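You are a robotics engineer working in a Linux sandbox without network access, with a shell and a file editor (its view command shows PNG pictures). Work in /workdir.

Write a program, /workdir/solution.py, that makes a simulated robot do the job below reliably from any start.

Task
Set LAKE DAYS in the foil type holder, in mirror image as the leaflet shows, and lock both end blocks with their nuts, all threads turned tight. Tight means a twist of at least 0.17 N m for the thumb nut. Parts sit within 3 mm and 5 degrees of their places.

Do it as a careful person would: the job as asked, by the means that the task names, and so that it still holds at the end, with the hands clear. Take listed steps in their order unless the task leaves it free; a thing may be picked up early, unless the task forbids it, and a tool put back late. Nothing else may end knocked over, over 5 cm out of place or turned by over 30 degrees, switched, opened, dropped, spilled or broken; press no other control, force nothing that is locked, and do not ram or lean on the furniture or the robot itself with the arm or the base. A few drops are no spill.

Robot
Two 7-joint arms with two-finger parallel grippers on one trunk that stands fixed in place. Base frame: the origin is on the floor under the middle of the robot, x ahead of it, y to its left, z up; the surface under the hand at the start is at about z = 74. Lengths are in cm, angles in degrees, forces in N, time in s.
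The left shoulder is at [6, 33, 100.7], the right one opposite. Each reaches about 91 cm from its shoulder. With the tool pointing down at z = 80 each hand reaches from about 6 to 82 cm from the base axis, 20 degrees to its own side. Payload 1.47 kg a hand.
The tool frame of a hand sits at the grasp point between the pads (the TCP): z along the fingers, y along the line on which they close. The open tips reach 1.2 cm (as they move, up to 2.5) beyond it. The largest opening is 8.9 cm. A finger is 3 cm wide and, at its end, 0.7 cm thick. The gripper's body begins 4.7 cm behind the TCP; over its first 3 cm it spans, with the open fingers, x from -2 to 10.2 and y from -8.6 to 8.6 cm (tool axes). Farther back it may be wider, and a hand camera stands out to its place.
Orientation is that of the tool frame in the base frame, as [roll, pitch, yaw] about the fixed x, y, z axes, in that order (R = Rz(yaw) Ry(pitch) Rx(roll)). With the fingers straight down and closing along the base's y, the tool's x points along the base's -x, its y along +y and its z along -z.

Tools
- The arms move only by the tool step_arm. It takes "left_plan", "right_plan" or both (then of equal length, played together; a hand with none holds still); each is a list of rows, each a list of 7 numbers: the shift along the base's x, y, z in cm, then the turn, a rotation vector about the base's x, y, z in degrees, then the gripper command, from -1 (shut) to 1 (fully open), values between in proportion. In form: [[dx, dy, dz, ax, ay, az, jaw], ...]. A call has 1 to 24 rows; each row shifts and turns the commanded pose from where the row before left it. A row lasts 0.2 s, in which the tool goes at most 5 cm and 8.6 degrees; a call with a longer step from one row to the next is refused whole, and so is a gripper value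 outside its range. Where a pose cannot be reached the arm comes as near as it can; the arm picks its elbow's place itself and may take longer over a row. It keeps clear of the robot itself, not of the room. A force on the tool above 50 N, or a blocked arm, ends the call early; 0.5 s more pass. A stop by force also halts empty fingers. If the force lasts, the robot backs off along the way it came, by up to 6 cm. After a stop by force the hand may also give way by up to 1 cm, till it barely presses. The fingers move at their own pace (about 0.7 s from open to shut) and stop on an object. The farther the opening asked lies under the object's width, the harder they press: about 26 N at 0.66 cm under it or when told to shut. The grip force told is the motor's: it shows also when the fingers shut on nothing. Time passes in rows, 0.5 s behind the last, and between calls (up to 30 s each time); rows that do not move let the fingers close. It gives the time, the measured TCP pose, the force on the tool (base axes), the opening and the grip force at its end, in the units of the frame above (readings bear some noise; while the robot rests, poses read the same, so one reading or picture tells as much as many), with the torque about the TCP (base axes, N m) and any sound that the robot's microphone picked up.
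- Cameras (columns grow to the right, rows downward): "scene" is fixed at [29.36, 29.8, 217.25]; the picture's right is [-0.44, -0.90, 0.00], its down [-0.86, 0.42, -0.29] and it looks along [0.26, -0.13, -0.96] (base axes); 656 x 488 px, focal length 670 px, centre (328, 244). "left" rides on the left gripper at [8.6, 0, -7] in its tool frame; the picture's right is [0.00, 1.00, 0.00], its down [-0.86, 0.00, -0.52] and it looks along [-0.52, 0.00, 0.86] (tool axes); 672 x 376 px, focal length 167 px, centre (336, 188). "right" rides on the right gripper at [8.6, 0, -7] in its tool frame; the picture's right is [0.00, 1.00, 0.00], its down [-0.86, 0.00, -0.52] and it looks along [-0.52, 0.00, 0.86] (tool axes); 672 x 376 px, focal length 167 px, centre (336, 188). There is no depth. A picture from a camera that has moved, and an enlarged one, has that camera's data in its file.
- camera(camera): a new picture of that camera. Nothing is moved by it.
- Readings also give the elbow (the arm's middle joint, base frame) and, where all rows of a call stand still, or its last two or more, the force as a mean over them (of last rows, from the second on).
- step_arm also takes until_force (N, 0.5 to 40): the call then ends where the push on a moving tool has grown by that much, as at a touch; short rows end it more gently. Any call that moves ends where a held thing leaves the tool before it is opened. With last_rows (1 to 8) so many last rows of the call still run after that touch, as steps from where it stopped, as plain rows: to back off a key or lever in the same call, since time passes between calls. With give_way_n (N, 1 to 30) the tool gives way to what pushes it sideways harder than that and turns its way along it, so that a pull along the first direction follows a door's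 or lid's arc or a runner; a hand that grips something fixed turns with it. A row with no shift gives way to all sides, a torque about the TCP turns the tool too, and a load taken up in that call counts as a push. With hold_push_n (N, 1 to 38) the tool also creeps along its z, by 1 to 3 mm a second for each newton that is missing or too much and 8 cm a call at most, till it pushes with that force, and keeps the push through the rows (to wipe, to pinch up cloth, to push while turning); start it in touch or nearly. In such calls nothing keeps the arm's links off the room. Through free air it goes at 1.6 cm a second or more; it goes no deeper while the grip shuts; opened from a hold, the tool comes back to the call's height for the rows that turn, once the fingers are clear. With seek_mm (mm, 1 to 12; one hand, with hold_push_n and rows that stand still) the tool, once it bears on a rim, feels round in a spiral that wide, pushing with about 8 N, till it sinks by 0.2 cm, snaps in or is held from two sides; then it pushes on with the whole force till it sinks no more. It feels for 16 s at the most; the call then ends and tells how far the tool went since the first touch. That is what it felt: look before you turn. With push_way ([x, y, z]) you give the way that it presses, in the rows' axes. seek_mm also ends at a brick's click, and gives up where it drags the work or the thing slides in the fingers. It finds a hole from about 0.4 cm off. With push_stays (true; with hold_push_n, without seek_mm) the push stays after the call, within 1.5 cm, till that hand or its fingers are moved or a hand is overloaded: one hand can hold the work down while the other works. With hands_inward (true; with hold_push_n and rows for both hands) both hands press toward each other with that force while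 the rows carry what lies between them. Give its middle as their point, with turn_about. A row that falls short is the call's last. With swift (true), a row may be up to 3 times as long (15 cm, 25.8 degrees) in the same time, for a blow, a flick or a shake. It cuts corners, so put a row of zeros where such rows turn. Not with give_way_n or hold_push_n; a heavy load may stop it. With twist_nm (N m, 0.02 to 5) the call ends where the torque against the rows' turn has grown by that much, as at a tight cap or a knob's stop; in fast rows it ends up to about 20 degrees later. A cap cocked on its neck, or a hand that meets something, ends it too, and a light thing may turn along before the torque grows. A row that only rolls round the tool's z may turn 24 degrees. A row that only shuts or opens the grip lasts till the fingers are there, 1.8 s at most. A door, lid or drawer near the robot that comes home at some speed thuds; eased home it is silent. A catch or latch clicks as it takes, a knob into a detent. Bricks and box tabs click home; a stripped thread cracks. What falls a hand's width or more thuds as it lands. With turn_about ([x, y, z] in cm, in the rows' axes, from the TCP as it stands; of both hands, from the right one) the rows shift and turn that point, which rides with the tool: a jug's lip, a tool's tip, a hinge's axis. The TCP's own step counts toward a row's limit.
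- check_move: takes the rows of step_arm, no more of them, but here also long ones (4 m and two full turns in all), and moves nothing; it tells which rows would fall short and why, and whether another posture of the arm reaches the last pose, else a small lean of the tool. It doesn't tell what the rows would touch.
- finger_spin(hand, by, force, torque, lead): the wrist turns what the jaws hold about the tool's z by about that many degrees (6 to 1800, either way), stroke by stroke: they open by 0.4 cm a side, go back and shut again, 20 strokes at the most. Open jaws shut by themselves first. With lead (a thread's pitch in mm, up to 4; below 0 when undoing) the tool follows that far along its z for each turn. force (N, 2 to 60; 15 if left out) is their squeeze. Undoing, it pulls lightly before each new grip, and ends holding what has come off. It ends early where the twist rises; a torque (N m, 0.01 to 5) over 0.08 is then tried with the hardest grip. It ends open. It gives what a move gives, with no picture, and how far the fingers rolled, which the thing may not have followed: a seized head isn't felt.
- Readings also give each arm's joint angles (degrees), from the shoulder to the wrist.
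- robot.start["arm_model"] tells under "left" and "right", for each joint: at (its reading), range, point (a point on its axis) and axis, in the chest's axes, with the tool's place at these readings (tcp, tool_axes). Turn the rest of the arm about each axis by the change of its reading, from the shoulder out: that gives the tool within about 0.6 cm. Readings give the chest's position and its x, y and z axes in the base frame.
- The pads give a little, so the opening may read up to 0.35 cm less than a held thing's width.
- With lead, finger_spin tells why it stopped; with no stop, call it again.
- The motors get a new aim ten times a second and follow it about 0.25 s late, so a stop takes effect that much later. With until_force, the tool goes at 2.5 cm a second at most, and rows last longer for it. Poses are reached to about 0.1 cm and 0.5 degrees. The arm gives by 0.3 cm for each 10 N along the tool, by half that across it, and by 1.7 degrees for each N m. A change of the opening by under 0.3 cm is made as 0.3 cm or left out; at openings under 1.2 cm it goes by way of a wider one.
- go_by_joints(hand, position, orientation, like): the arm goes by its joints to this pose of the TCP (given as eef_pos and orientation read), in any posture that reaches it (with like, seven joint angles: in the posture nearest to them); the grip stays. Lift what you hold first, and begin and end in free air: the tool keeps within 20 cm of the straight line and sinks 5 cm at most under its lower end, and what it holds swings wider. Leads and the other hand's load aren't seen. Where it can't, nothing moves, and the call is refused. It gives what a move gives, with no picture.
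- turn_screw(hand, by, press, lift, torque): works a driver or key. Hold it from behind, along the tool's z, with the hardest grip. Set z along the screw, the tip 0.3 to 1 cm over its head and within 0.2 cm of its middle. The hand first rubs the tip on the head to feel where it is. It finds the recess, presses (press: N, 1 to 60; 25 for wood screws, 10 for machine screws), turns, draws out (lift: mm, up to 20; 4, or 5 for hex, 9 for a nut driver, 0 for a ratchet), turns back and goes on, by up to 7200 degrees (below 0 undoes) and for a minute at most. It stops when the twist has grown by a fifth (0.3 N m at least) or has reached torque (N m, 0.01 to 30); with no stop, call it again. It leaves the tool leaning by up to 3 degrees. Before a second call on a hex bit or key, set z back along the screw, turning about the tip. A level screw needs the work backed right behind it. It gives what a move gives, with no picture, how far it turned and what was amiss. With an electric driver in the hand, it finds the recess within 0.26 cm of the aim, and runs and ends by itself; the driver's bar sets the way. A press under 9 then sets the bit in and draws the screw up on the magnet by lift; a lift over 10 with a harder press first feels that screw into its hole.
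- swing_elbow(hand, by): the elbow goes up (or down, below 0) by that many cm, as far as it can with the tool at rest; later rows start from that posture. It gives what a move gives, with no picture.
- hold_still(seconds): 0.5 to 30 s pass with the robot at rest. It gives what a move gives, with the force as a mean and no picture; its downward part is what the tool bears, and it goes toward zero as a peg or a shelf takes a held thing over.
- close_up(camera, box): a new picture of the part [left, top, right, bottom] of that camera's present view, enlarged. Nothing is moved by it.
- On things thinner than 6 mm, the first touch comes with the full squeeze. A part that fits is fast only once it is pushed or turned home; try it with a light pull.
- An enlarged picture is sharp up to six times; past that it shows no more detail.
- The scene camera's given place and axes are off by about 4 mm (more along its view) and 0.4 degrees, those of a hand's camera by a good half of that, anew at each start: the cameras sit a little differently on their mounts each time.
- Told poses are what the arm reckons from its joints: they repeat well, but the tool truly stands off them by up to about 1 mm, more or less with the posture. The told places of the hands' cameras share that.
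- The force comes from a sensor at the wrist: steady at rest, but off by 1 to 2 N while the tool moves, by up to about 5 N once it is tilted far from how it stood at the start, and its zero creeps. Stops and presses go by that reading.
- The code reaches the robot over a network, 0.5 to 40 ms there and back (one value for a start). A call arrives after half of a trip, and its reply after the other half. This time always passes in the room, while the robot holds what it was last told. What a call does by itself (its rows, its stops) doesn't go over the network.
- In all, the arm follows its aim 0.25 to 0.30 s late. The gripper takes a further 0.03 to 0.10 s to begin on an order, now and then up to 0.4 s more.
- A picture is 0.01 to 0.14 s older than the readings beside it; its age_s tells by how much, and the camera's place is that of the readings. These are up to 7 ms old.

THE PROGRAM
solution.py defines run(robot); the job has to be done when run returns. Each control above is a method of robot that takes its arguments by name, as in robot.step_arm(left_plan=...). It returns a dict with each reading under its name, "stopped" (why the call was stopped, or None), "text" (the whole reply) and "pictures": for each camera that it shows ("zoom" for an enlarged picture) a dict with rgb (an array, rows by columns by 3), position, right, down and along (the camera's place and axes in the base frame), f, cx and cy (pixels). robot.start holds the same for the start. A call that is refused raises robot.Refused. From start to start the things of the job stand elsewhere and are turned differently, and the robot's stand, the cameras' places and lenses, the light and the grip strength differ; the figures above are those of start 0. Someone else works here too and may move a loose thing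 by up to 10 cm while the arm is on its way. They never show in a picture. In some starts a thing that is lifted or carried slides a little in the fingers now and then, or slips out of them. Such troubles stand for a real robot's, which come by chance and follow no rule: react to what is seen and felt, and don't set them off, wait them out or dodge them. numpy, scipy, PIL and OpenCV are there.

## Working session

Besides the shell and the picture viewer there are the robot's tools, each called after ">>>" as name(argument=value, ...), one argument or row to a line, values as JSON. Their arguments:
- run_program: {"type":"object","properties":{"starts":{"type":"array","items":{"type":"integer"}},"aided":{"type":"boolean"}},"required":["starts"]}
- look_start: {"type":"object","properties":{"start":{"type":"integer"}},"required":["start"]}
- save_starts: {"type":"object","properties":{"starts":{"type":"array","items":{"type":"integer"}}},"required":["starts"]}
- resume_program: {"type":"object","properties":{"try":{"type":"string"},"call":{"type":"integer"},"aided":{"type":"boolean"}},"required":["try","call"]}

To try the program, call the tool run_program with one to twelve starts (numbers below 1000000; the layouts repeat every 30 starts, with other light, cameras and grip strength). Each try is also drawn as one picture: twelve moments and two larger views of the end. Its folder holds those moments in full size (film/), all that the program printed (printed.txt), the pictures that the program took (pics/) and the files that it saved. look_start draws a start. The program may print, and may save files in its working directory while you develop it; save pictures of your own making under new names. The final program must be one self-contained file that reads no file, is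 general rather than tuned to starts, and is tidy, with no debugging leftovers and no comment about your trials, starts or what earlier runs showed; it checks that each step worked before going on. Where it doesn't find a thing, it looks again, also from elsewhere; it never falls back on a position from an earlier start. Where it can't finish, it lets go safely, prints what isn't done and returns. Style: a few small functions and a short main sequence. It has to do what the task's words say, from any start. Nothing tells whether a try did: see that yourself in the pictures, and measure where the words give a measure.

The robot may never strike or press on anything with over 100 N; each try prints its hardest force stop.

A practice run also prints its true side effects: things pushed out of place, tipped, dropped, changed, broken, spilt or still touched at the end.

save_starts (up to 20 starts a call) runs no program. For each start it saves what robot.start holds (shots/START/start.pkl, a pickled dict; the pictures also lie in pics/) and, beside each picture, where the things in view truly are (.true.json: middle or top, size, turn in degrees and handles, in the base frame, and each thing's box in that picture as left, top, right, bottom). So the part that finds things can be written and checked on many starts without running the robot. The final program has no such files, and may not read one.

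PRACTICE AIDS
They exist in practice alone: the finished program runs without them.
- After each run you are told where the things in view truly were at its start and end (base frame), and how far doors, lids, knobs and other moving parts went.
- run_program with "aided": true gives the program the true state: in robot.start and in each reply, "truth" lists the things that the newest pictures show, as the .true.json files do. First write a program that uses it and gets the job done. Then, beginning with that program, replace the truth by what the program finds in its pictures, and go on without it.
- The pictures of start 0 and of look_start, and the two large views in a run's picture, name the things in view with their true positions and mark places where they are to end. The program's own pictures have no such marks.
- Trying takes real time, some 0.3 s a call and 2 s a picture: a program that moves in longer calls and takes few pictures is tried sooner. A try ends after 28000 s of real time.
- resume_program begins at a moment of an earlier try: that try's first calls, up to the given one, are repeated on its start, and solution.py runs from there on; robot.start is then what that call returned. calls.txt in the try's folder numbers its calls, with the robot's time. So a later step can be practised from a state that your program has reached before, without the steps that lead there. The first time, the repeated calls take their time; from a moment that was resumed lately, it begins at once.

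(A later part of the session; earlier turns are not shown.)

```bash
cd /workdir && wc -l src/*.py && cat src/z_main.py src/i_act.py
```

```text
  223 src/a_base.py
  198 src/b_arm.py
  250 src/c_cam.py
  147 src/d_holder.py
   52 src/e_blobs.py
  251 src/f_shapes.py
  166 src/g_stock.py
  108 src/h_plan.py
  226 src/i_act.py
   86 src/z_main.py
 1707 total
# ---------------------------------------------------------------- the job

def choose(bench, kind):
    """Of the loose pieces of this kind: one that is on the holder already, else the one farthest to the right."""
    pieces = [piece for piece in bench.loose if piece.kind == kind]
    if not pieces:
        raise Trouble(f'{name_of(kind)} is not to be seen')
    return max(pieces, key=lambda piece: (on_plate(bench, piece), bench.local(piece.place)[0]))


def move(arms, bench, piece, goal):
    """Move the piece once: into the holder, or to the table for another grasp. Returns the arm that set it, if any."""
    arm, grasp, piece.pose, end, is_goal = plan_move(arms, bench, piece, None if goal is None else bench.holder @ goal)
    note('MOVE', piece.kind, arm.side, is_goal, bench.local(piece.place), lean(piece.pose @ grasp), lean(end @ grasp), arm.reading['clock'])
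    pick_up(call_up(arm, arms, bench), bench, piece, grasp)
    if is_goal:
        put_in_holder(arm, bench, inv(bench.holder) @ end)
        return arm
    put_down(arm, bench, end @ grasp)
    inspect(arms, bench, end[:3, 3], end[:3, 2])
    return None


def advance(arms, bench):
    """Do the next thing that the leaflet's next step needs."""
    kind, goal = STEPS[len(bench.row)]
    piece = choose(bench, kind)
    strays = [other for other in bench.loose if other is not piece and other.kind != 'unknown' and on_plate(bench, other)]
    if strays:
        move(arms, bench, min(strays, key=lambda stray: bench.local(stray.place)[0]), None)
        return
    if kind == 'nut':
        if not on_stud(bench, piece, goal):
            on_thread = moved(goal, (NUT_ON_THREAD - goal[2, 3]) * UP)
            if move(arms, bench, piece, on_thread):
                bench.loose.append(Piece(kind, bench.holder @ on_thread))
            return
        arm = tighten(arms, bench, piece, goal)
        bench.loose.remove(piece)
    else:
        arm = move(arms, bench, piece, goal)
    if arm:
        bench.row.append(Piece(kind, bench.holder @ goal))
        misplaced = check_row(arm, bench)
        if misplaced:
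            raise Trouble(f'{name_of(misplaced.kind)} is out of its place in the holder')


def recover(arms, bench):
    """After a mishap, find out anew where everything is."""
    check_row(nearest_arm(arms, bench, bench.holder[:3, 3]), bench)
    take_stock(arms, bench, survey_bench(arms, bench))


def do_job(arms, bench):
    """Work through the steps, taking stock again after each mishap. Returns the trouble that is left, if any."""
    mishaps, trouble = 0, None
    for _ in range(100):
        if len(bench.row) == len(STEPS) or mishaps > 20:
            break
        try:
            if trouble:
                print(f'Trying again: {trouble}.')
                recover(arms, bench)
            trouble = None
            advance(arms, bench)
        except Trouble as mishap:
            mishaps, trouble = mishaps + 1, mishap
            for arm in arms:
                if not arm.parked:
                    let_go(arm, bench)
    return trouble


def run(robot):
    arms = [Arm(robot, side) for side in ('left', 'right')]
    try:
        bench = get_bearings(robot, arms)
    except Trouble as trouble:
        print(f'Nothing is done: {trouble}.')
        return
    trouble = do_job(arms, bench)
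    for arm in arms:
        park(arm, bench)
    left_over = [f'{name_of(kind)} is not set' for kind, _ in STEPS[len(bench.row):]] + [str(trouble)] * bool(trouble)
    print('Not done: ' + '; '.join(left_over) if left_over else 'LAKE DAYS is set and both nuts are tight.')
# ---------------------------------------------------------------- handling the pieces

HOVER = 4.5
LANDING = 0.4
NUT_ON_THREAD = 2.27
NUT_TORQUE = 0.25
TRIAL_OFFSETS = [(0, 0), (0, 0), (0, 0.1), (0, -0.1), (-0.12, 0), (0.12, 0)]


def carry(arm, bench, goal, opening=None):
    if not arm.travel(bench, goal, opening):
        raise Trouble(f'the {arm.side} hand was stopped on its way: {arm.reading["stopped"] or FELL_SHORT}')
    check_grip(arm)


def fits_gap(arm, width):
    return -0.45 < arm.gap - width < 0.25


def check_grip(arm):
    """Make sure that the fingers still stand on the piece that they are meant to hold."""
    if arm.held and not fits_gap(arm, held_width(arm.held.kind, inv(arm.held.pose))):
        raise Trouble(f'{name_of(arm.held.kind)} is not in the fingers as it should be')


def lower(arm, target, beyond=0.6, force=4.0):
    """Go down to the target, and a little beyond, till something is touched. Returns the height left over it."""
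    near = moved(target, 0.3 * UP)
    arm.play(line(arm.aim, near, 0.45) + line(near, moved(target, -beyond * UP), 0.1), until_force=force)
    note('  lower', arm.pose[:3, 3] - target[:3, 3], arm.force, arm.gap, bool(arm.reading['stopped']))
    arm.aim = arm.pose
    return arm.pose[2, 3] - target[2, 3]


def way_out(tool):
    """The way up that keeps between the fingers."""
    return unit(UP - tool[2, 1] * tool[:3, 1])


def release(arm):
    """Open the fingers a little and draw them up and away."""
    arm.held = None
    arm.set_gap(arm.gap + 2 * SIDE_PLAY)
    arm.go(moved(arm.aim, 3.0 * way_out(arm.aim)), 1.0)


def look_again(arm, bench, piece):
    """The piece as the hand over it sees it now."""
    view = take_view(arm, piece.place + corners((4.5, 4.5, 3.0))).behind(bench.others(piece))
    tilt = 0 if lies_flat(piece) else 5
    seen = fit_piece([view], piece.kind, piece.pose, (0.3, 0.3, 0, tilt, tilt, 6))
    note('  again', piece.kind, seen.place - piece.place, angle_between(seen.pose, piece.pose), seen.clear, seen.match)
    faces_camera = piece.kind in GLYPHS and dot(unit(view.eye - seen.place), seen.pose[:3, 2]) > 0.6
    if seen.clear < 0.45 or (faces_camera and seen.match < 0.7) or distance(seen.pose, piece.pose) > 0.6:
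        bench.loose.remove(piece)
        raise Trouble(f'{name_of(piece.kind)} is not where it was')
    return seen


def pick_up(arm, bench, piece, grasp):
    """Take the piece with the tool at this pose in its frame."""
    width = held_width(piece.kind, grasp)
    tool = piece.pose @ grasp
    carry(arm, bench, moved(tool, HOVER * way_out(tool)), width + 2 * SIDE_PLAY)
    seen = look_again(arm, bench, piece)
    tool = moved(tool, seen.place - piece.place) if piece.kind == 'nut' else seen.pose @ grasp
    bench.loose.remove(piece)
    arm.play(line(arm.aim, moved(tool, 3.0 * way_out(tool)), 1.0) + line(moved(tool, 3.0 * way_out(tool)), tool, 0.4)
             + [tool], until_force=5.0)
    note('  grasp', arm.pose[:3, 3] - tool[:3, 3], arm.force, bool(arm.reading['stopped']))
    if distance(arm.pose, tool) > 0.3:
        raise Trouble(f'the fingers met something on their way down to {name_of(piece.kind)}')
    if arm.reading['stopped']:
        arm.go(moved(arm.pose, 0.15 * UP))
    arm.set_gap(width - SQUEEZE)
    note('  grip', width, arm.gap, arm.force)
    if not fits_gap(arm, width):
        raise Trouble(f'the fingers did not shut squarely on {name_of(piece.kind)}')
    arm.held = Piece(piece.kind, frame(grasp[:3, :3].T, (inv(arm.pose) @ tool @ inv(grasp))[:3, 3] * (1, 0, 1)))
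    arm.go(moved(arm.aim, 3.0 * UP), 1.0)
    check_grip(arm)


def measure_hold(arm):
    """Find from a picture how the held piece sits between the fingers.

    One picture tells distance poorly, so that is kept as it was unless the piece has plainly slid.
    """
    kind, tool = arm.held.kind, arm.pose
    pose = tool @ arm.held.pose
    view = take_view(arm, pose[:3, 3] + corners((4.5, 4.5, 4.0)))
    starts = moved(spin(steps(30, 5)[:, None] * tool[:3, 1]) @ frame(pose[:3, :3]), pose[:3, 3])
    offsets = grid(steps(1.2, 0.1), [0], steps(1.2, 0.1)) @ tool[:3, :3].T
    found = search_edges([view], [piece_outline(kind)], starts, offsets, 0.06)[:2]
    fits = [fit_piece([view], kind, start, (0.2, 0.05, 0.2, 0, 5, 0), (0.2, 0.12, 0.07), tool) for start in (pose, *found)]
    seen = fits[0] if fits[0].clear + fits[0].match > best_of(fits).clear + best_of(fits).match - 0.03 else best_of(fits)
    if seen.clear < 0.4:
        raise Trouble(f'{name_of(kind)} has shifted in the fingers')
    sight = unit(seen.place - view.eye)
    farther = dot(seen.place - pose[:3, 3], sight)
    aside = np.linalg.norm(seen.place - pose[:3, 3] - farther * sight)
    note('  hold', kind, (inv(tool) @ seen.pose)[:3, 3] - arm.held.place, rotvec_between(arm.held.pose, inv(tool) @ seen.pose)[1], 'far', farther, 'aside', aside, seen.clear, seen.match, arm.gap)
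    has_slid = aside > 0.2 or abs(farther) > 0.65
    arm.held.pose = inv(tool) @ (seen.pose if has_slid else moved(seen.pose, -farther * sight))
    return view


def holder_in_view(arm, bench, near):
    """The holder's pose as this hand's camera sees it, from the plate's edges and the pieces that were set last."""
    held = Piece(arm.held.kind, arm.pose @ arm.held.pose)
    view = take_view(arm, near + corners((13, 13, 0))).behind(bench.others() + [held])
    edges = plate_edges()[::2] if held.kind in ROW else plate_edges()
    for piece in [piece for piece in bench.row if piece.kind != 'space'][-2:]:
        edges += placed(piece_edges(piece.kind), inv(bench.holder) @ piece.pose)
    holder = track([view], [Outline(edges)], bench.holder, (0.2, 0.2, 0, 0, 0, 0.3))
    note('  holder', bench.local(holder[:3, 3])[:2], heading(inv(bench.holder) @ holder), support([view], [Outline(edges)], holder))
    return holder


def put_down(arm, bench, tool):
    """Take the tool to this pose over the table, lower the held piece till it touches and let it go."""
    carry(arm, bench, moved(tool, HOVER * UP))
    if lower(arm, tool, beyond=1.5) > 1.8:
        bench.loose.append(Piece('unknown', tool @ arm.held.pose))
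        raise Trouble(f'something lies where {name_of(arm.held.kind)} was to be put down')
    release(arm)


def put_in_holder(arm, bench, goal):
    """Lower the held piece to this pose in the holder's frame; a type comes down a little aside and is slid home."""
    kind = arm.held.kind
    landing = shift(x=-LANDING) @ goal if kind in ROW else goal
    over, force, seated = (2.2 * UP, 4.5, 0.22) if kind == 'nut' else (3.2 * UP, 6.0, 0.45)
    carry(arm, bench, moved(bench.holder @ landing @ inv(arm.held.pose), over))
    for attempt, offset in enumerate(TRIAL_OFFSETS):
        measure_hold(arm)
        grasp = inv(arm.held.pose)
        width = held_width(kind, grasp)
        fingers = apply(bench.holder @ goal @ grasp, finger_points(width, width + 2 * SIDE_PLAY))
        if bench.clearance(fingers, bench.relief(margin=0.0)) < -0.1 or lean(bench.holder @ goal @ grasp) > 28:
            raise Trouble(f'{name_of(kind)} sits too badly in the fingers to be set')
        target = holder_in_view(arm, bench, (bench.holder @ goal)[:3, 3]) @ shift(*offset) @ landing @ grasp
        for _ in range(2):
            arm.go(moved(target, over))
        height = lower(arm, target, force=force * (1.5 if attempt else 1.0))
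        check_grip(arm)
        if height < (seated if attempt else 0.22):
            break
        arm.go(moved(target, over))
    else:
        raise Trouble(f'{name_of(kind)} does not go down into its place')
    if kind in ROW:
        slide_home(arm, bench, goal)
    release(arm)


def slide_home(arm, bench, goal):
    """Slide the held type along the rails by as much as the camera shows it to stand off its place."""
    view = measure_hold(arm)
    holder = holder_in_view(arm, bench, (bench.holder @ goal)[:3, 3])
    eye, place = apply(inv(holder), np.array([view.eye, (arm.pose @ arm.held.pose)[:3, 3]]))
    x = place[0] + (eye - place)[0] * (goal[2, 3] - place[2]) / (eye - place)[2]
    note('  slide', place - goal[:3, 3], goal[0, 3] - x, arm.force)
    target = moved(arm.pose, np.clip(goal[0, 3] - x, LANDING - 0.3, LANDING + 0.3) * holder[:3, 0])
    for _ in range(3):
        short = dot(target[:3, 3] - arm.pose[:3, 3], holder[:3, 0])
        if short < 0.03 or arm.go(moved(arm.aim, short * holder[:3, 0]), 0.1, until_force=6.0):
            break
    note('  slid', dot(target[:3, 3] - arm.pose[:3, 3], holder[:3, 0]), arm.force)


def locate_nut(arm, bench, nut, tool):
    """The nut on its stud, measured from two sides, ending with the hand over it as the tool is turned."""
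    views = []
    for roll in (70 if arm.posture(tool)[3] < 0 else -70, 0):
        carry(arm, bench, moved(tool, HOVER * UP) @ turn('z', roll), SIZES['nut'][0] + 2 * SIDE_PLAY)
        views.append(take_view(arm, nut.place + corners((4.5, 4.5, 3.0))).behind(bench.others(nut)))
    start = search_edges(views, [piece_outline('nut')] * 2, [nut.pose], grid(steps(0.4, 0.1), steps(0.4, 0.1), steps(0.9, 0.1)), 0.06)
    seen = fit_piece(views, 'nut', start[0], (0.2, 0.2, 0.2, 0, 0, 0), (0.15, 0.1, 0.07))
    note('  nut', bench.local(seen.place), seen.clear)
    if seen.clear < 0.45:
        bench.loose.remove(nut)
        raise Trouble('the thumb nut is not on its stud')
    return seen.place


def tighten(arms, bench, nut, goal):
    """Turn the nut that sits on its stud down onto the end block, till it is tight."""
    arm = nearest_arm(arms, bench, nut.place)
    gripping = shift(z=tip_reach(SIZES['nut'][0]) - 0.35)
    tools = moved(gripping @ turn('z', steps(180, 10)) @ TOOL_DOWN, nut.place)
    tool = tools[arm.strain(tools, 0.0).argmin()]
    place = locate_nut(arm, bench, nut, tool)
    if lower(arm, moved(tool, place - nut.place), beyond=0.0) > 0.3:
        raise Trouble('the fingers met something on their way down to the thumb nut')
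    seat = (bench.holder @ goal)[2, 3]
    for _ in range(1 if place[2] < seat + 0.2 else 4):
        arm.call('finger_spin', by=1440, lead=1.0, torque=NUT_TORQUE)
        note('  spin', arm.reading['stopped'], arm.pose[:3, 3] - tool[:3, 3], arm.force, arm.gap)
        if arm.reading['stopped']:
            break
    stopped = arm.reading['stopped']
    arm.opening = arm.gap
    arm.go(moved(arm.aim, 3.0 * UP), 1.0)
    nut.pose = moved(nut.pose, locate_nut(arm, bench, nut, tool) - nut.place)
    is_down = nut.place[2] < seat + 0.3
    if is_down and not stopped:
        nut.pose = nut.pose @ turn('x', 180)
        raise Trouble('the thumb nut does not bite this way up')
    if not (is_down and 'torque asked' in (stopped or '')):
        raise Trouble('the thumb nut is not tight on its end block')
    return arm


def let_go(arm, bench):
    """After a mishap: lay down whatever the hand still holds, and take the hand up."""
    if arm.held and arm.gap > arm.opening + 0.2:
        arm.go(moved(arm.aim, 3.0 * UP), 1.0)
        places = moved(turn('z', steps(180, 15)) @ TOOL_DOWN, free_spots(bench).reshape(-1, 1, 3) + 6 * UP).reshape(-1, 4, 4)
        for place in places[np.argsort(arm.strain(places))[:3]]:
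            if arm.travel(bench, moved(place, 3.0 * UP)):
                break
        lower(arm, moved(arm.aim, (bench.height(arm.aim[:3, 3]) + tip_reach(arm.gap) - arm.aim[2, 3]) * UP))
    release(arm)
```

```bash
cd /workdir && cat src/a_base.py src/b_arm.py
```

```text
"""Set LAKE DAYS in the foil type holder and lock both end blocks with their nuts.

Lengths are in cm and angles in degrees; poses are 4x4 matrices in the robot's base frame.
The holder's frame has its origin in the middle of the plate's top, x along the row to the
robot's right, y toward the handle and z up. A type that is set has the same axes.
"""
from collections import Counter
from contextlib import suppress
from copy import copy
from dataclasses import dataclass, replace
from functools import lru_cache
from itertools import product

import cv2
import numpy as np
from scipy.spatial.transform import Rotation

# ---------------------------------------------------------------- the things of the job

WIDTHS = {'L': 1.6, 'A': 2.25, 'K': 2.05, 'E': 1.75, 'D': 2.15, 'Y': 2.35, 'S': 1.85, 'N': 2.45, 'R': 1.95, 'F': 1.5}
SIZES = {**{letter: (width, 2.4, 2.4) for letter, width in WIDTHS.items()},
         'space': (1.2, 2.4, 2.0), 'block': (5.0, 2.4, 1.0), 'nut': (2.4, 2.4, 1.3), 'unknown': (2.8, 2.8, 2.8)}
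# The raised, mirrored letters as seen on the types' faces: polygons in tenths of a millimetre.
GLYPHS = {
    'L': '21,96 21,-57 -66,-57 -66,-96 66,-96 66,96',
    'A': '-14,96 -99,-96 -56,-96 -33,-44 33,-44 56,-96 99,-96 14,96 | 0,31 16,-6 -16,-6',
    'K': '-68,96 16,5 -88,-96 -31,-96 48,-19 48,-96 89,-96 89,96 48,96 48,27 -15,96',
    'E': '-70,96 -70,58 23,58 23,20 -67,20 -67,-18 23,-18 23,-58 -74,-58 -74,-96 73,-96 73,96',
    'D': '12,96 -35,87 -68,65 -87,34 -94,0 -86,-35 -65,-66 -32,-88 11,-96 93,-96 93,96 | '
         '18,58 50,58 50,-58 16,-58 -18,-51 -37,-36 -47,-17 -50,0 -46,22 -34,41 -13,53',
    'Y': '-104,96 -22,2 -22,-96 22,-96 22,2 104,96 49,96 0,40 -49,96',
    'S': '-22,96 -69,82 -69,33 -35,52 -13,59 10,58 20,54 26,48 14,33 -59,-3 -79,-41 -73,-63 -57,-81 -31,-92 2,-97 '
         '39,-93 77,-78 77,-23 42,-49 17,-59 -12,-58 -27,-48 -13,-29 60,8 79,41 72,65 55,82 25,94',
    'N': '-108,96 -108,-96 -70,-96 61,28 61,-96 108,-96 108,96 70,96 -61,-28 -61,96',
    'R': '4,96 -23,81 -37,63 -42,36 -35,11 -19,-5 -84,-96 -33,-96 7,-38 24,-22 40,-18 40,-96 82,-96 82,96 | '
         '40,60 40,18 17,20 6,26 1,38 5,52 17,58',
    'F': '-61,96 -61,58 15,58 15,24 -60,24 -60,-14 15,-14 15,-96 61,-96 61,96',
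}
GLYPH_TOP, TYPE_FACE = 1.2, 1.05
ROW = ['L', 'A', 'K', 'E', 'space', 'D', 'A', 'Y', 'S']
PLATE_CORNER = (14.10, 3.45, -0.06)
STUD_X, STUD_TOP = 12.45, 2.1
HOLE_X = 1.05
TABLE_Z, MAT_Z, TRAY_Z = -2.8, -1.6, -1.2
NOMINAL_TABLE_Z = 74.0
# Boxes in the holder's frame, as x0, x1, y0, y1, top; later ones lie on earlier ones.
TABLE = (-59.5, 59.5, -38.5, 41.5, TABLE_Z)
MAT = (-43.0, 43.0, -11.2, 41.5, MAT_Z)
TRAYS = [(-37.6, -17.6, -8.7, 6.3, -0.8), (17.6, 37.6, -8.7, 6.3, -0.8)]
TRAY_FLOORS = [(x0 + .5, x1 - .5, y0 + .5, y1 - .5, TRAY_Z) for x0, x1, y0, y1, _ in TRAYS]
HOLDER = [(-14.15, 14.15, -3.5, 3.5, 0.0), (-9.9, 9.9, 1.25, 2.05, 0.8), (-9.9, 9.9, -2.05, -1.25, 0.8),
          (-0.35, 0.35, 3.5, 6.0, -0.3), (-1.1, 1.1, 5.8, 14.0, 0.5)]
STUDS = [(x - .3, x + .3, -.3, .3, STUD_TOP) for x in (-STUD_X, STUD_X)]
LEAFLET_HALF_WIDTH, LEAFLET_FOOT, LEAFLET_SLOPE = 21.5, 23.0, 1.6

# ---------------------------------------------------------------- geometry

UP = np.array([0.0, 0.0, 1.0])


class Trouble(Exception):
    """A step could not be done."""


def name_of(kind):
    return {'space': 'the word space', 'block': 'an end block', 'nut': 'a thumb nut'}.get(kind, f'the type {kind}')


def note(*values):
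    print(*[np.round(v, 2) if isinstance(v, (float, np.ndarray, np.floating)) else v for v in values])


def frame(rotation=np.eye(3), origin=(0, 0, 0)):
    rotation, origin = np.asarray(rotation, float), np.asarray(origin, float)
    pose = np.zeros(np.broadcast_shapes(rotation.shape[:-2], origin.shape[:-1]) + (4, 4))
    pose[..., :3, :3], pose[..., :3, 3], pose[..., 3, 3] = rotation, origin, 1
    return pose


def shift(x=0.0, y=0.0, z=0.0):
    return frame(origin=np.stack(np.broadcast_arrays(x, y, z), -1))


def spin(rotvec):
    rotvec = np.asarray(rotvec, float)
    matrices = Rotation.from_rotvec(rotvec.reshape(-1, 3), degrees=True).as_matrix()
    return frame(matrices.reshape(rotvec.shape[:-1] + (3, 3)))


def turn(axis, degrees):
    return spin(np.multiply.outer(degrees, np.eye(3)['xyz'.index(axis)]))


def moved(pose, by):
    return frame(origin=by) @ pose


def apply(pose, points):
    return points @ np.swapaxes(pose[..., :3, :3], -1, -2) + pose[..., None, :3, 3]


def inv(pose):
    return np.linalg.inv(pose)


def unit(vectors):
    return vectors / np.maximum(np.linalg.norm(vectors, axis=-1, keepdims=True), 1e-9)


def dot(a, b):
    return (a * b).sum(-1)


def rotvec_between(a, b):
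    """The turn from pose a to pose b, about the base's axes."""
    return Rotation.from_matrix(b[..., :3, :3] @ np.swapaxes(a[..., :3, :3], -1, -2)).as_rotvec(degrees=True)


def angle_between(a, b):
    trace = (a[..., :3, :3] * b[..., :3, :3]).sum((-1, -2))
    return np.degrees(np.arccos(np.clip((trace - 1) / 2, -1, 1)))


def distance(a, b):
    return np.linalg.norm(a[..., :3, 3] - b[..., :3, 3], axis=-1)


def tipped_to(direction):
    """The shortest turn that takes the vertical to this direction."""
    axis = np.cross(UP, direction)
    return spin(unit(axis) * np.degrees(np.arctan2(np.linalg.norm(axis, axis=-1), direction[..., 2]))[..., None])


def heading(pose):
    """The pose's turn about its own z, once that axis is set upright."""
    level = inv(tipped_to(pose[:3, 2])) @ pose
    return np.degrees(np.arctan2(level[1, 0], level[0, 0]))


def grid(*axes):
    return np.stack(np.meshgrid(*axes, indexing='ij'), -1).reshape(-1, len(axes))


def steps(limit, step):
    """Evenly spaced values from -limit to limit, with zero among them."""
    count = int(round(limit / step))
    return np.arange(-count, count + 1) * step


def corners(size):
    return grid(*[(-s / 2, s / 2) for s in size])


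def lean(tool):
    """How far the tool points off straight down."""
    return np.degrees(np.arccos(np.clip(-tool[..., 2, 2], -1, 1)))


@dataclass(eq=False)
class Piece:
    """A thing on the bench, with how clearly its edges showed and how well its letter matched."""
    kind: str
    pose: np.ndarray
    clear: float = 0.0
    match: float = 0.0

    @property
    def place(self):
        return self.pose[:3, 3]

    @property
    def corners(self):
        return apply(self.pose, corners(SIZES[self.kind]))


class Bench:
    """The holder's pose, the furniture round it, the pieces that are set and the loose ones known so far."""
    CELL, LOW, SHAPE = 0.1, np.array([-75.0, -60.0]), (1200, 1500)

    def __init__(self, holder):
        self.holder = holder
        self.row, self.loose, self.block_rests = [], [], []
        self.furniture = np.full(self.SHAPE, -30.0, np.float32)
        for x0, x1, y0, y1, top in [TABLE, MAT] + TRAYS + TRAY_FLOORS + HOLDER + STUDS:
            (c0, r0), (c1, r1) = self.cells(np.array([[x0, y0], [x1, y1]]))
            self.furniture[r0:r1 + 1, c0:c1 + 1] = top
        x, y = (np.arange(n) * self.CELL + low for n, low in zip(self.SHAPE[::-1], self.LOW))
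        leaflet = np.minimum(MAT_Z + (y - LEAFLET_FOOT) * LEAFLET_SLOPE, 26.0)
        self.furniture[np.ix_(y > LEAFLET_FOOT, abs(x) < LEAFLET_HALF_WIDTH)] = leaflet[y > LEAFLET_FOOT, None]
        self.furniture[y > TABLE[3]] = 30.0

    def others(self, piece=None):
        return [other for other in self.row + self.loose if other is not piece]

    def cells(self, local):
        cells = np.rint((local[..., :2] - self.LOW) / self.CELL).astype(np.int32)
        return np.clip(cells, 0, np.array(self.SHAPE[::-1], np.int32) - 1)

    def local(self, points):
        return (points - self.holder[:3, 3]) @ self.holder[:3, :3]

    def world(self, points):
        return np.asarray(points, float) @ self.holder[:3, :3].T + self.holder[:3, 3]

    def height(self, points, relief=None):
        """The height of the surface under or over these points."""
        cells = self.cells(self.local(points))
        return (self.furniture if relief is None else relief)[cells[..., 1], cells[..., 0]] + self.holder[2, 3]

    def clearance(self, points, relief):
        return (points[..., 2] - self.height(points, relief)).min(-1)

    def relief(self, without=None, margin=0.2):
        """A height map of the furniture and the pieces, widened by the margin."""
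        relief = self.furniture.copy()
        for piece in self.others(without):
            points = self.local(piece.corners)
            patch = cv2.fillConvexPoly(np.zeros(self.SHAPE, np.uint8), cv2.convexHull(self.cells(points)), 1) > 0
            relief[patch] = np.maximum(relief[patch], points[:, 2].max())
        size = 2 * int(round(margin / self.CELL)) + 1
        return cv2.dilate(relief, np.ones((size, size), np.uint8))


# ---------------------------------------------------------------- the arms

FULL_GAP, FINGER_HALF_WIDTH, FINGER_THICKNESS = 8.88, 1.6, 0.685
UPPER_ARM, FOREARM, FOREARM_BEND, WRIST_OFFSET, WRIST_TO_TCP = 29.77, 35.12, 12.75, 7.6, 24.7
MAX_STRETCH, MAX_ROLL = 64.3, 145
FELL_SHORT = 'the arm fell short'
TOOL_DOWN = turn('x', 180)


def tip_reach(gap):
    """How far the fingertips stand beyond the TCP at this opening."""
    return float(np.interp(gap, [0, 2.4, 4.0, 5.8, 7.4, FULL_GAP], [2.46, 2.51, 2.41, 2.14, 1.75, 1.25]))


def gripper_boxes(gap):
    """The fingers and the rest of the hand, as pairs of opposite corners in the tool's frame."""
    y, z = gap / 2, tip_reach(gap)
    finger = np.array([[(-FINGER_HALF_WIDTH, y, z - 4.1), (FINGER_HALF_WIDTH, y + FINGER_THICKNESS, z)],
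                       [(-1.1, y + FINGER_THICKNESS, z - 4.1), (1.1, y + 1.3, z - 0.85)]])
    linkage = np.array([[(-1.2, y + 0.2, z - 7.2), (1.2, y + 2.8, z - 4.1)],
                        [(-1.0, y + 2.8, z - 9.0), (1.0, y + 5.1, z - 5.8)]])
    body = np.array([[(-2.3, -5.2, -8.0), (2.3, 5.2, -4.6)], [(-3.8, -6.2, -18.0), (3.8, 5.2, -8.0)],
                     [(-5.5, -2.8, -12.0), (-3.8, 2.8, -8.0)], [(-4.0, -4.0, -30.0), (4.0, 4.0, -18.0)]])
    mirror = np.array([1, -1, 1])
    return np.vstack([finger, finger * mirror]), np.vstack([linkage, linkage * mirror, body])


def box_surface(low, high, spacing):
    low, high = np.minimum(low, high), np.maximum(low, high)
    points = grid(*[np.linspace(a, b, int(np.ceil((b - a) / spacing)) + 1) for a, b in zip(low, high)])
    return points[(np.isclose(points, low) | np.isclose(points, high)).any(1)]


@lru_cache(maxsize=None)
def hand_points(gap):
    """Points on the hand and its camera, without the fingers."""
    camera = np.array([[(7.4, -1.4, -9.8), (10.2, 1.4, -6.5)], [(9.5, -1.4, -9.8), (10.9, 1.4, -8.0)]])
    points = np.vstack([box_surface(*box, 2.0) for box in np.vstack([gripper_boxes(gap)[1], camera])])
    return points[(points[:, 2] > -12.1) | (points[:, 2] < -29) | (abs(points[:, 0]) > 3.7)]


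@lru_cache(maxsize=None)
def finger_points(narrowest, widest):
    """Points on the fingers' rounded ends, all the way between two openings."""
    rim = [(0, 0), (0.55, 0), (1.1, 0), (1.45, 0.15), (1.6, 0.5), (1.6, 1.3), (1.6, 2.2)]
    across = np.linspace(narrowest / 2 + 0.05, widest / 2 + FINGER_THICKNESS, 3)
    points = [(x, y, -back) for x, back in rim for y in across] + [(x, widest / 2 + 1.3, -0.85) for x in (0, 1.1)]
    points = np.array(points) + tip_reach(narrowest) * UP
    return np.unique((points * grid((1, -1), (1, -1), [1])[:, None]).reshape(-1, 3), axis=0)


def gap_to_jaw(gap):
    return float(np.clip(2 * gap / FULL_GAP - 1, -1, 1))


def line(start, end, step=4.5, angle=8.0):
    """Poses on the straight way from start to end, without the start."""
    rotvec = rotvec_between(start, end)
    count = max(1, int(np.ceil(max(distance(start, end) / step, np.linalg.norm(rotvec) / angle))))
    part = np.arange(1, count + 1)[:, None] / count
    poses = spin(part * rotvec) @ start
    poses[:, :3, 3] = start[:3, 3] + part * (end[:3, 3] - start[:3, 3])
    return list(poses)


def swing(start, end, extra):
    """Poses from start to end that blend the tool's lean and its roll, rolling by extra more."""
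    leans = [rotvec_between(np.eye(4), tipped_to(-pose[:3, 2])) for pose in (start, end)]
    first, last = (heading(pose @ TOOL_DOWN) for pose in (start, end))
    roll = (last - first + 180) % 360 - 180 + extra
    count = int(np.ceil(max(distance(start, end) / 4.2, np.hypot(roll, np.linalg.norm(leans[1] - leans[0])) / 7.5, 1)))
    part = np.linspace(0, 1, count + 1)[:, None]
    poses = spin(leans[0] + part * (leans[1] - leans[0])) @ turn('z', first + part[:, 0] * roll) @ TOOL_DOWN
    poses[:, :3, 3] = start[:3, 3] + part * (end[:3, 3] - start[:3, 3])
    return poses


class Arm:
    """One arm: its commanded pose, its last readings, what it holds and what it can reach."""

    def __init__(self, robot, side):
        self.robot, self.side = robot, side
        model = robot.start['arm_model'][side]
        self.shoulder = np.add(robot.start['chest position'], model['point'][0])
        self.roll_sign = np.sign(np.dot(model['axis'][6], model['tool_axes'][2]))
        self.reading = robot.start
        self.aim = self.pose
        self.opening = FULL_GAP
        self.held = None
        self.mount_error = np.eye(4)
        self.out_of_reach = []
        self.parked = False

    @property
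    def pose(self):
        rotation = Rotation.from_euler('xyz', self.reading[self.side + '_orientation'], degrees=True)
        return frame(rotation.as_matrix(), self.reading[self.side + '_eef_pos'])

    @property
    def gap(self):
        return self.reading[self.side + '_finger_gap']

    @property
    def joints(self):
        return np.array(self.reading[self.side + '_joint angles'])

    @property
    def roll(self):
        return self.roll_sign * self.joints[6]

    @property
    def twist(self):
        """How far the shoulder's joints have wound up."""
        return abs(self.joints[[0, 2]]).max()

    def call(self, control, **arguments):
        """Use one of the robot's controls for this hand, and go on from where it leaves the tool."""
        self.reading = getattr(self.robot, control)(hand=self.side, **arguments)
        self.aim = self.pose

    def play(self, poses, **options):
        """Lead the tool through these poses. Returns why it was stopped, or None."""
        self.parked = False
        for first in range(0, len(poses), 24):
            way = np.array([self.aim] + list(poses[first:first + 24]))
            jaws = [gap_to_jaw(self.opening)] * (len(way) - 1)
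            rows = np.c_[np.diff(way[:, :3, 3], axis=0), rotvec_between(way[:-1], way[1:]), jaws]
            self.reading = self.robot.step_arm(**{self.side + '_plan': rows.tolist()}, **options)
            is_short = distance(self.pose, way[-1]) > 1.0 or angle_between(self.pose, way[-1]) > 5
            stopped = self.reading['stopped'] or (FELL_SHORT if is_short else None)
            self.aim = self.pose if stopped else way[-1]
            if stopped:
                return stopped
        return None

    def go(self, goal, step=1.5, **options):
        """Go straight to the goal and come to rest. Returns why it was stopped, or None."""
        stopped = self.play(line(self.aim, goal, step) + [goal], **options)
        self.aim = self.pose
        return stopped

    def set_gap(self, opening):
        self.opening = opening
        self.play([self.aim])

    def posture(self, poses):
        """With the elbow up: the wrist's place, the stretch, the wrist's bend and the last joint's angle."""
        along = poses[..., :3, 2]
        flange = poses[..., :3, 3] - WRIST_TO_TCP * along
        forearm = unit(flange - self.shoulder)
        for _ in range(4):
            outward = unit(forearm - dot(forearm, along)[..., None] * along)
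            wrist = flange - WRIST_OFFSET * outward
            stretch = np.linalg.norm(wrist - self.shoulder, axis=-1)
            ahead = unit(wrist - self.shoulder)
            cosine = (FOREARM ** 2 + stretch ** 2 - UPPER_ARM ** 2) / (2 * FOREARM * stretch)
            droop = (np.arccos(np.clip(cosine, -1, 1)) + np.radians(FOREARM_BEND))[..., None]
            forearm = np.cos(droop) * ahead - np.sin(droop) * unit(UP - ahead[..., 2:] * ahead)
        bend = np.degrees(np.arccos(np.clip(dot(forearm, along), -1, 1)))
        roll = np.degrees(np.arctan2(dot(np.cross(outward, poses[..., :3, 0]), along), dot(outward, poses[..., :3, 0])))
        return wrist, stretch, bend, roll

    def strain(self, poses, spare=1.0):
        """How awkward these poses are for the arm; infinite where it can't take them."""
        wrist, stretch, bend, roll = self.posture(poses)
        able = ((stretch < MAX_STRETCH - spare) & (stretch > 24) & (bend > 25) & (bend < 150) & (abs(roll) < MAX_ROLL)
                & (wrist[..., 2] > NOMINAL_TABLE_Z + 12))
        for failed in self.out_of_reach:
            able &= (distance(poses, failed) > 8) | (angle_between(poses, failed) > 20)
        crossing = np.maximum(-np.sign(self.shoulder[1]) * wrist[..., 1], 0)
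        cost = (roll / 110) ** 2 + ((stretch - 45) / 20) ** 2 + ((bend - 85) / 50) ** 2 + (crossing / 10) ** 2
        return np.where(able, cost, np.inf)

    def travel(self, bench, goal, opening=None):
        """Go over everything on the bench to the goal and come to rest. Tells whether the tool got there."""
        self.opening = self.opening if opening is None else opening
        gaps = sorted(round(gap, 1) for gap in (self.gap, self.opening))
        points = np.vstack([finger_points(*gaps), hand_points(gaps[1])] + ([self.held.corners] if self.held else []))
        relief = np.maximum(bench.relief(margin=1.0), STUD_TOP + 0.3)

        def lifted(way):
            return moved(way, np.maximum(1.2 - bench.clearance(apply(way, points), relief), 0)[:, None] * UP)

        def cost(way):
            roll = np.unwrap(self.posture(way)[3], period=360)
            roll += 360 * np.round((self.roll - roll[0]) / 360)
            return len(way) + 10 * np.maximum(abs(roll[1:]) - 172, 0).sum() + np.ptp(way[:, 2, 3])

        ends = lifted(np.array([self.aim, goal]))
        way = [self.aim, *min((lifted(swing(*ends, extra)) for extra in (0, 360, -360)), key=cost)]
        rows = [pose for start, end in zip(way, way[1:]) for pose in line(start, end, 4.9, 8.5)]
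        stopped = self.play(rows + line(way[-1], goal, 2.0) + [goal] * 2)
        self.aim = self.pose
        if stopped == FELL_SHORT:
            self.out_of_reach.append(goal)
        return not stopped
```

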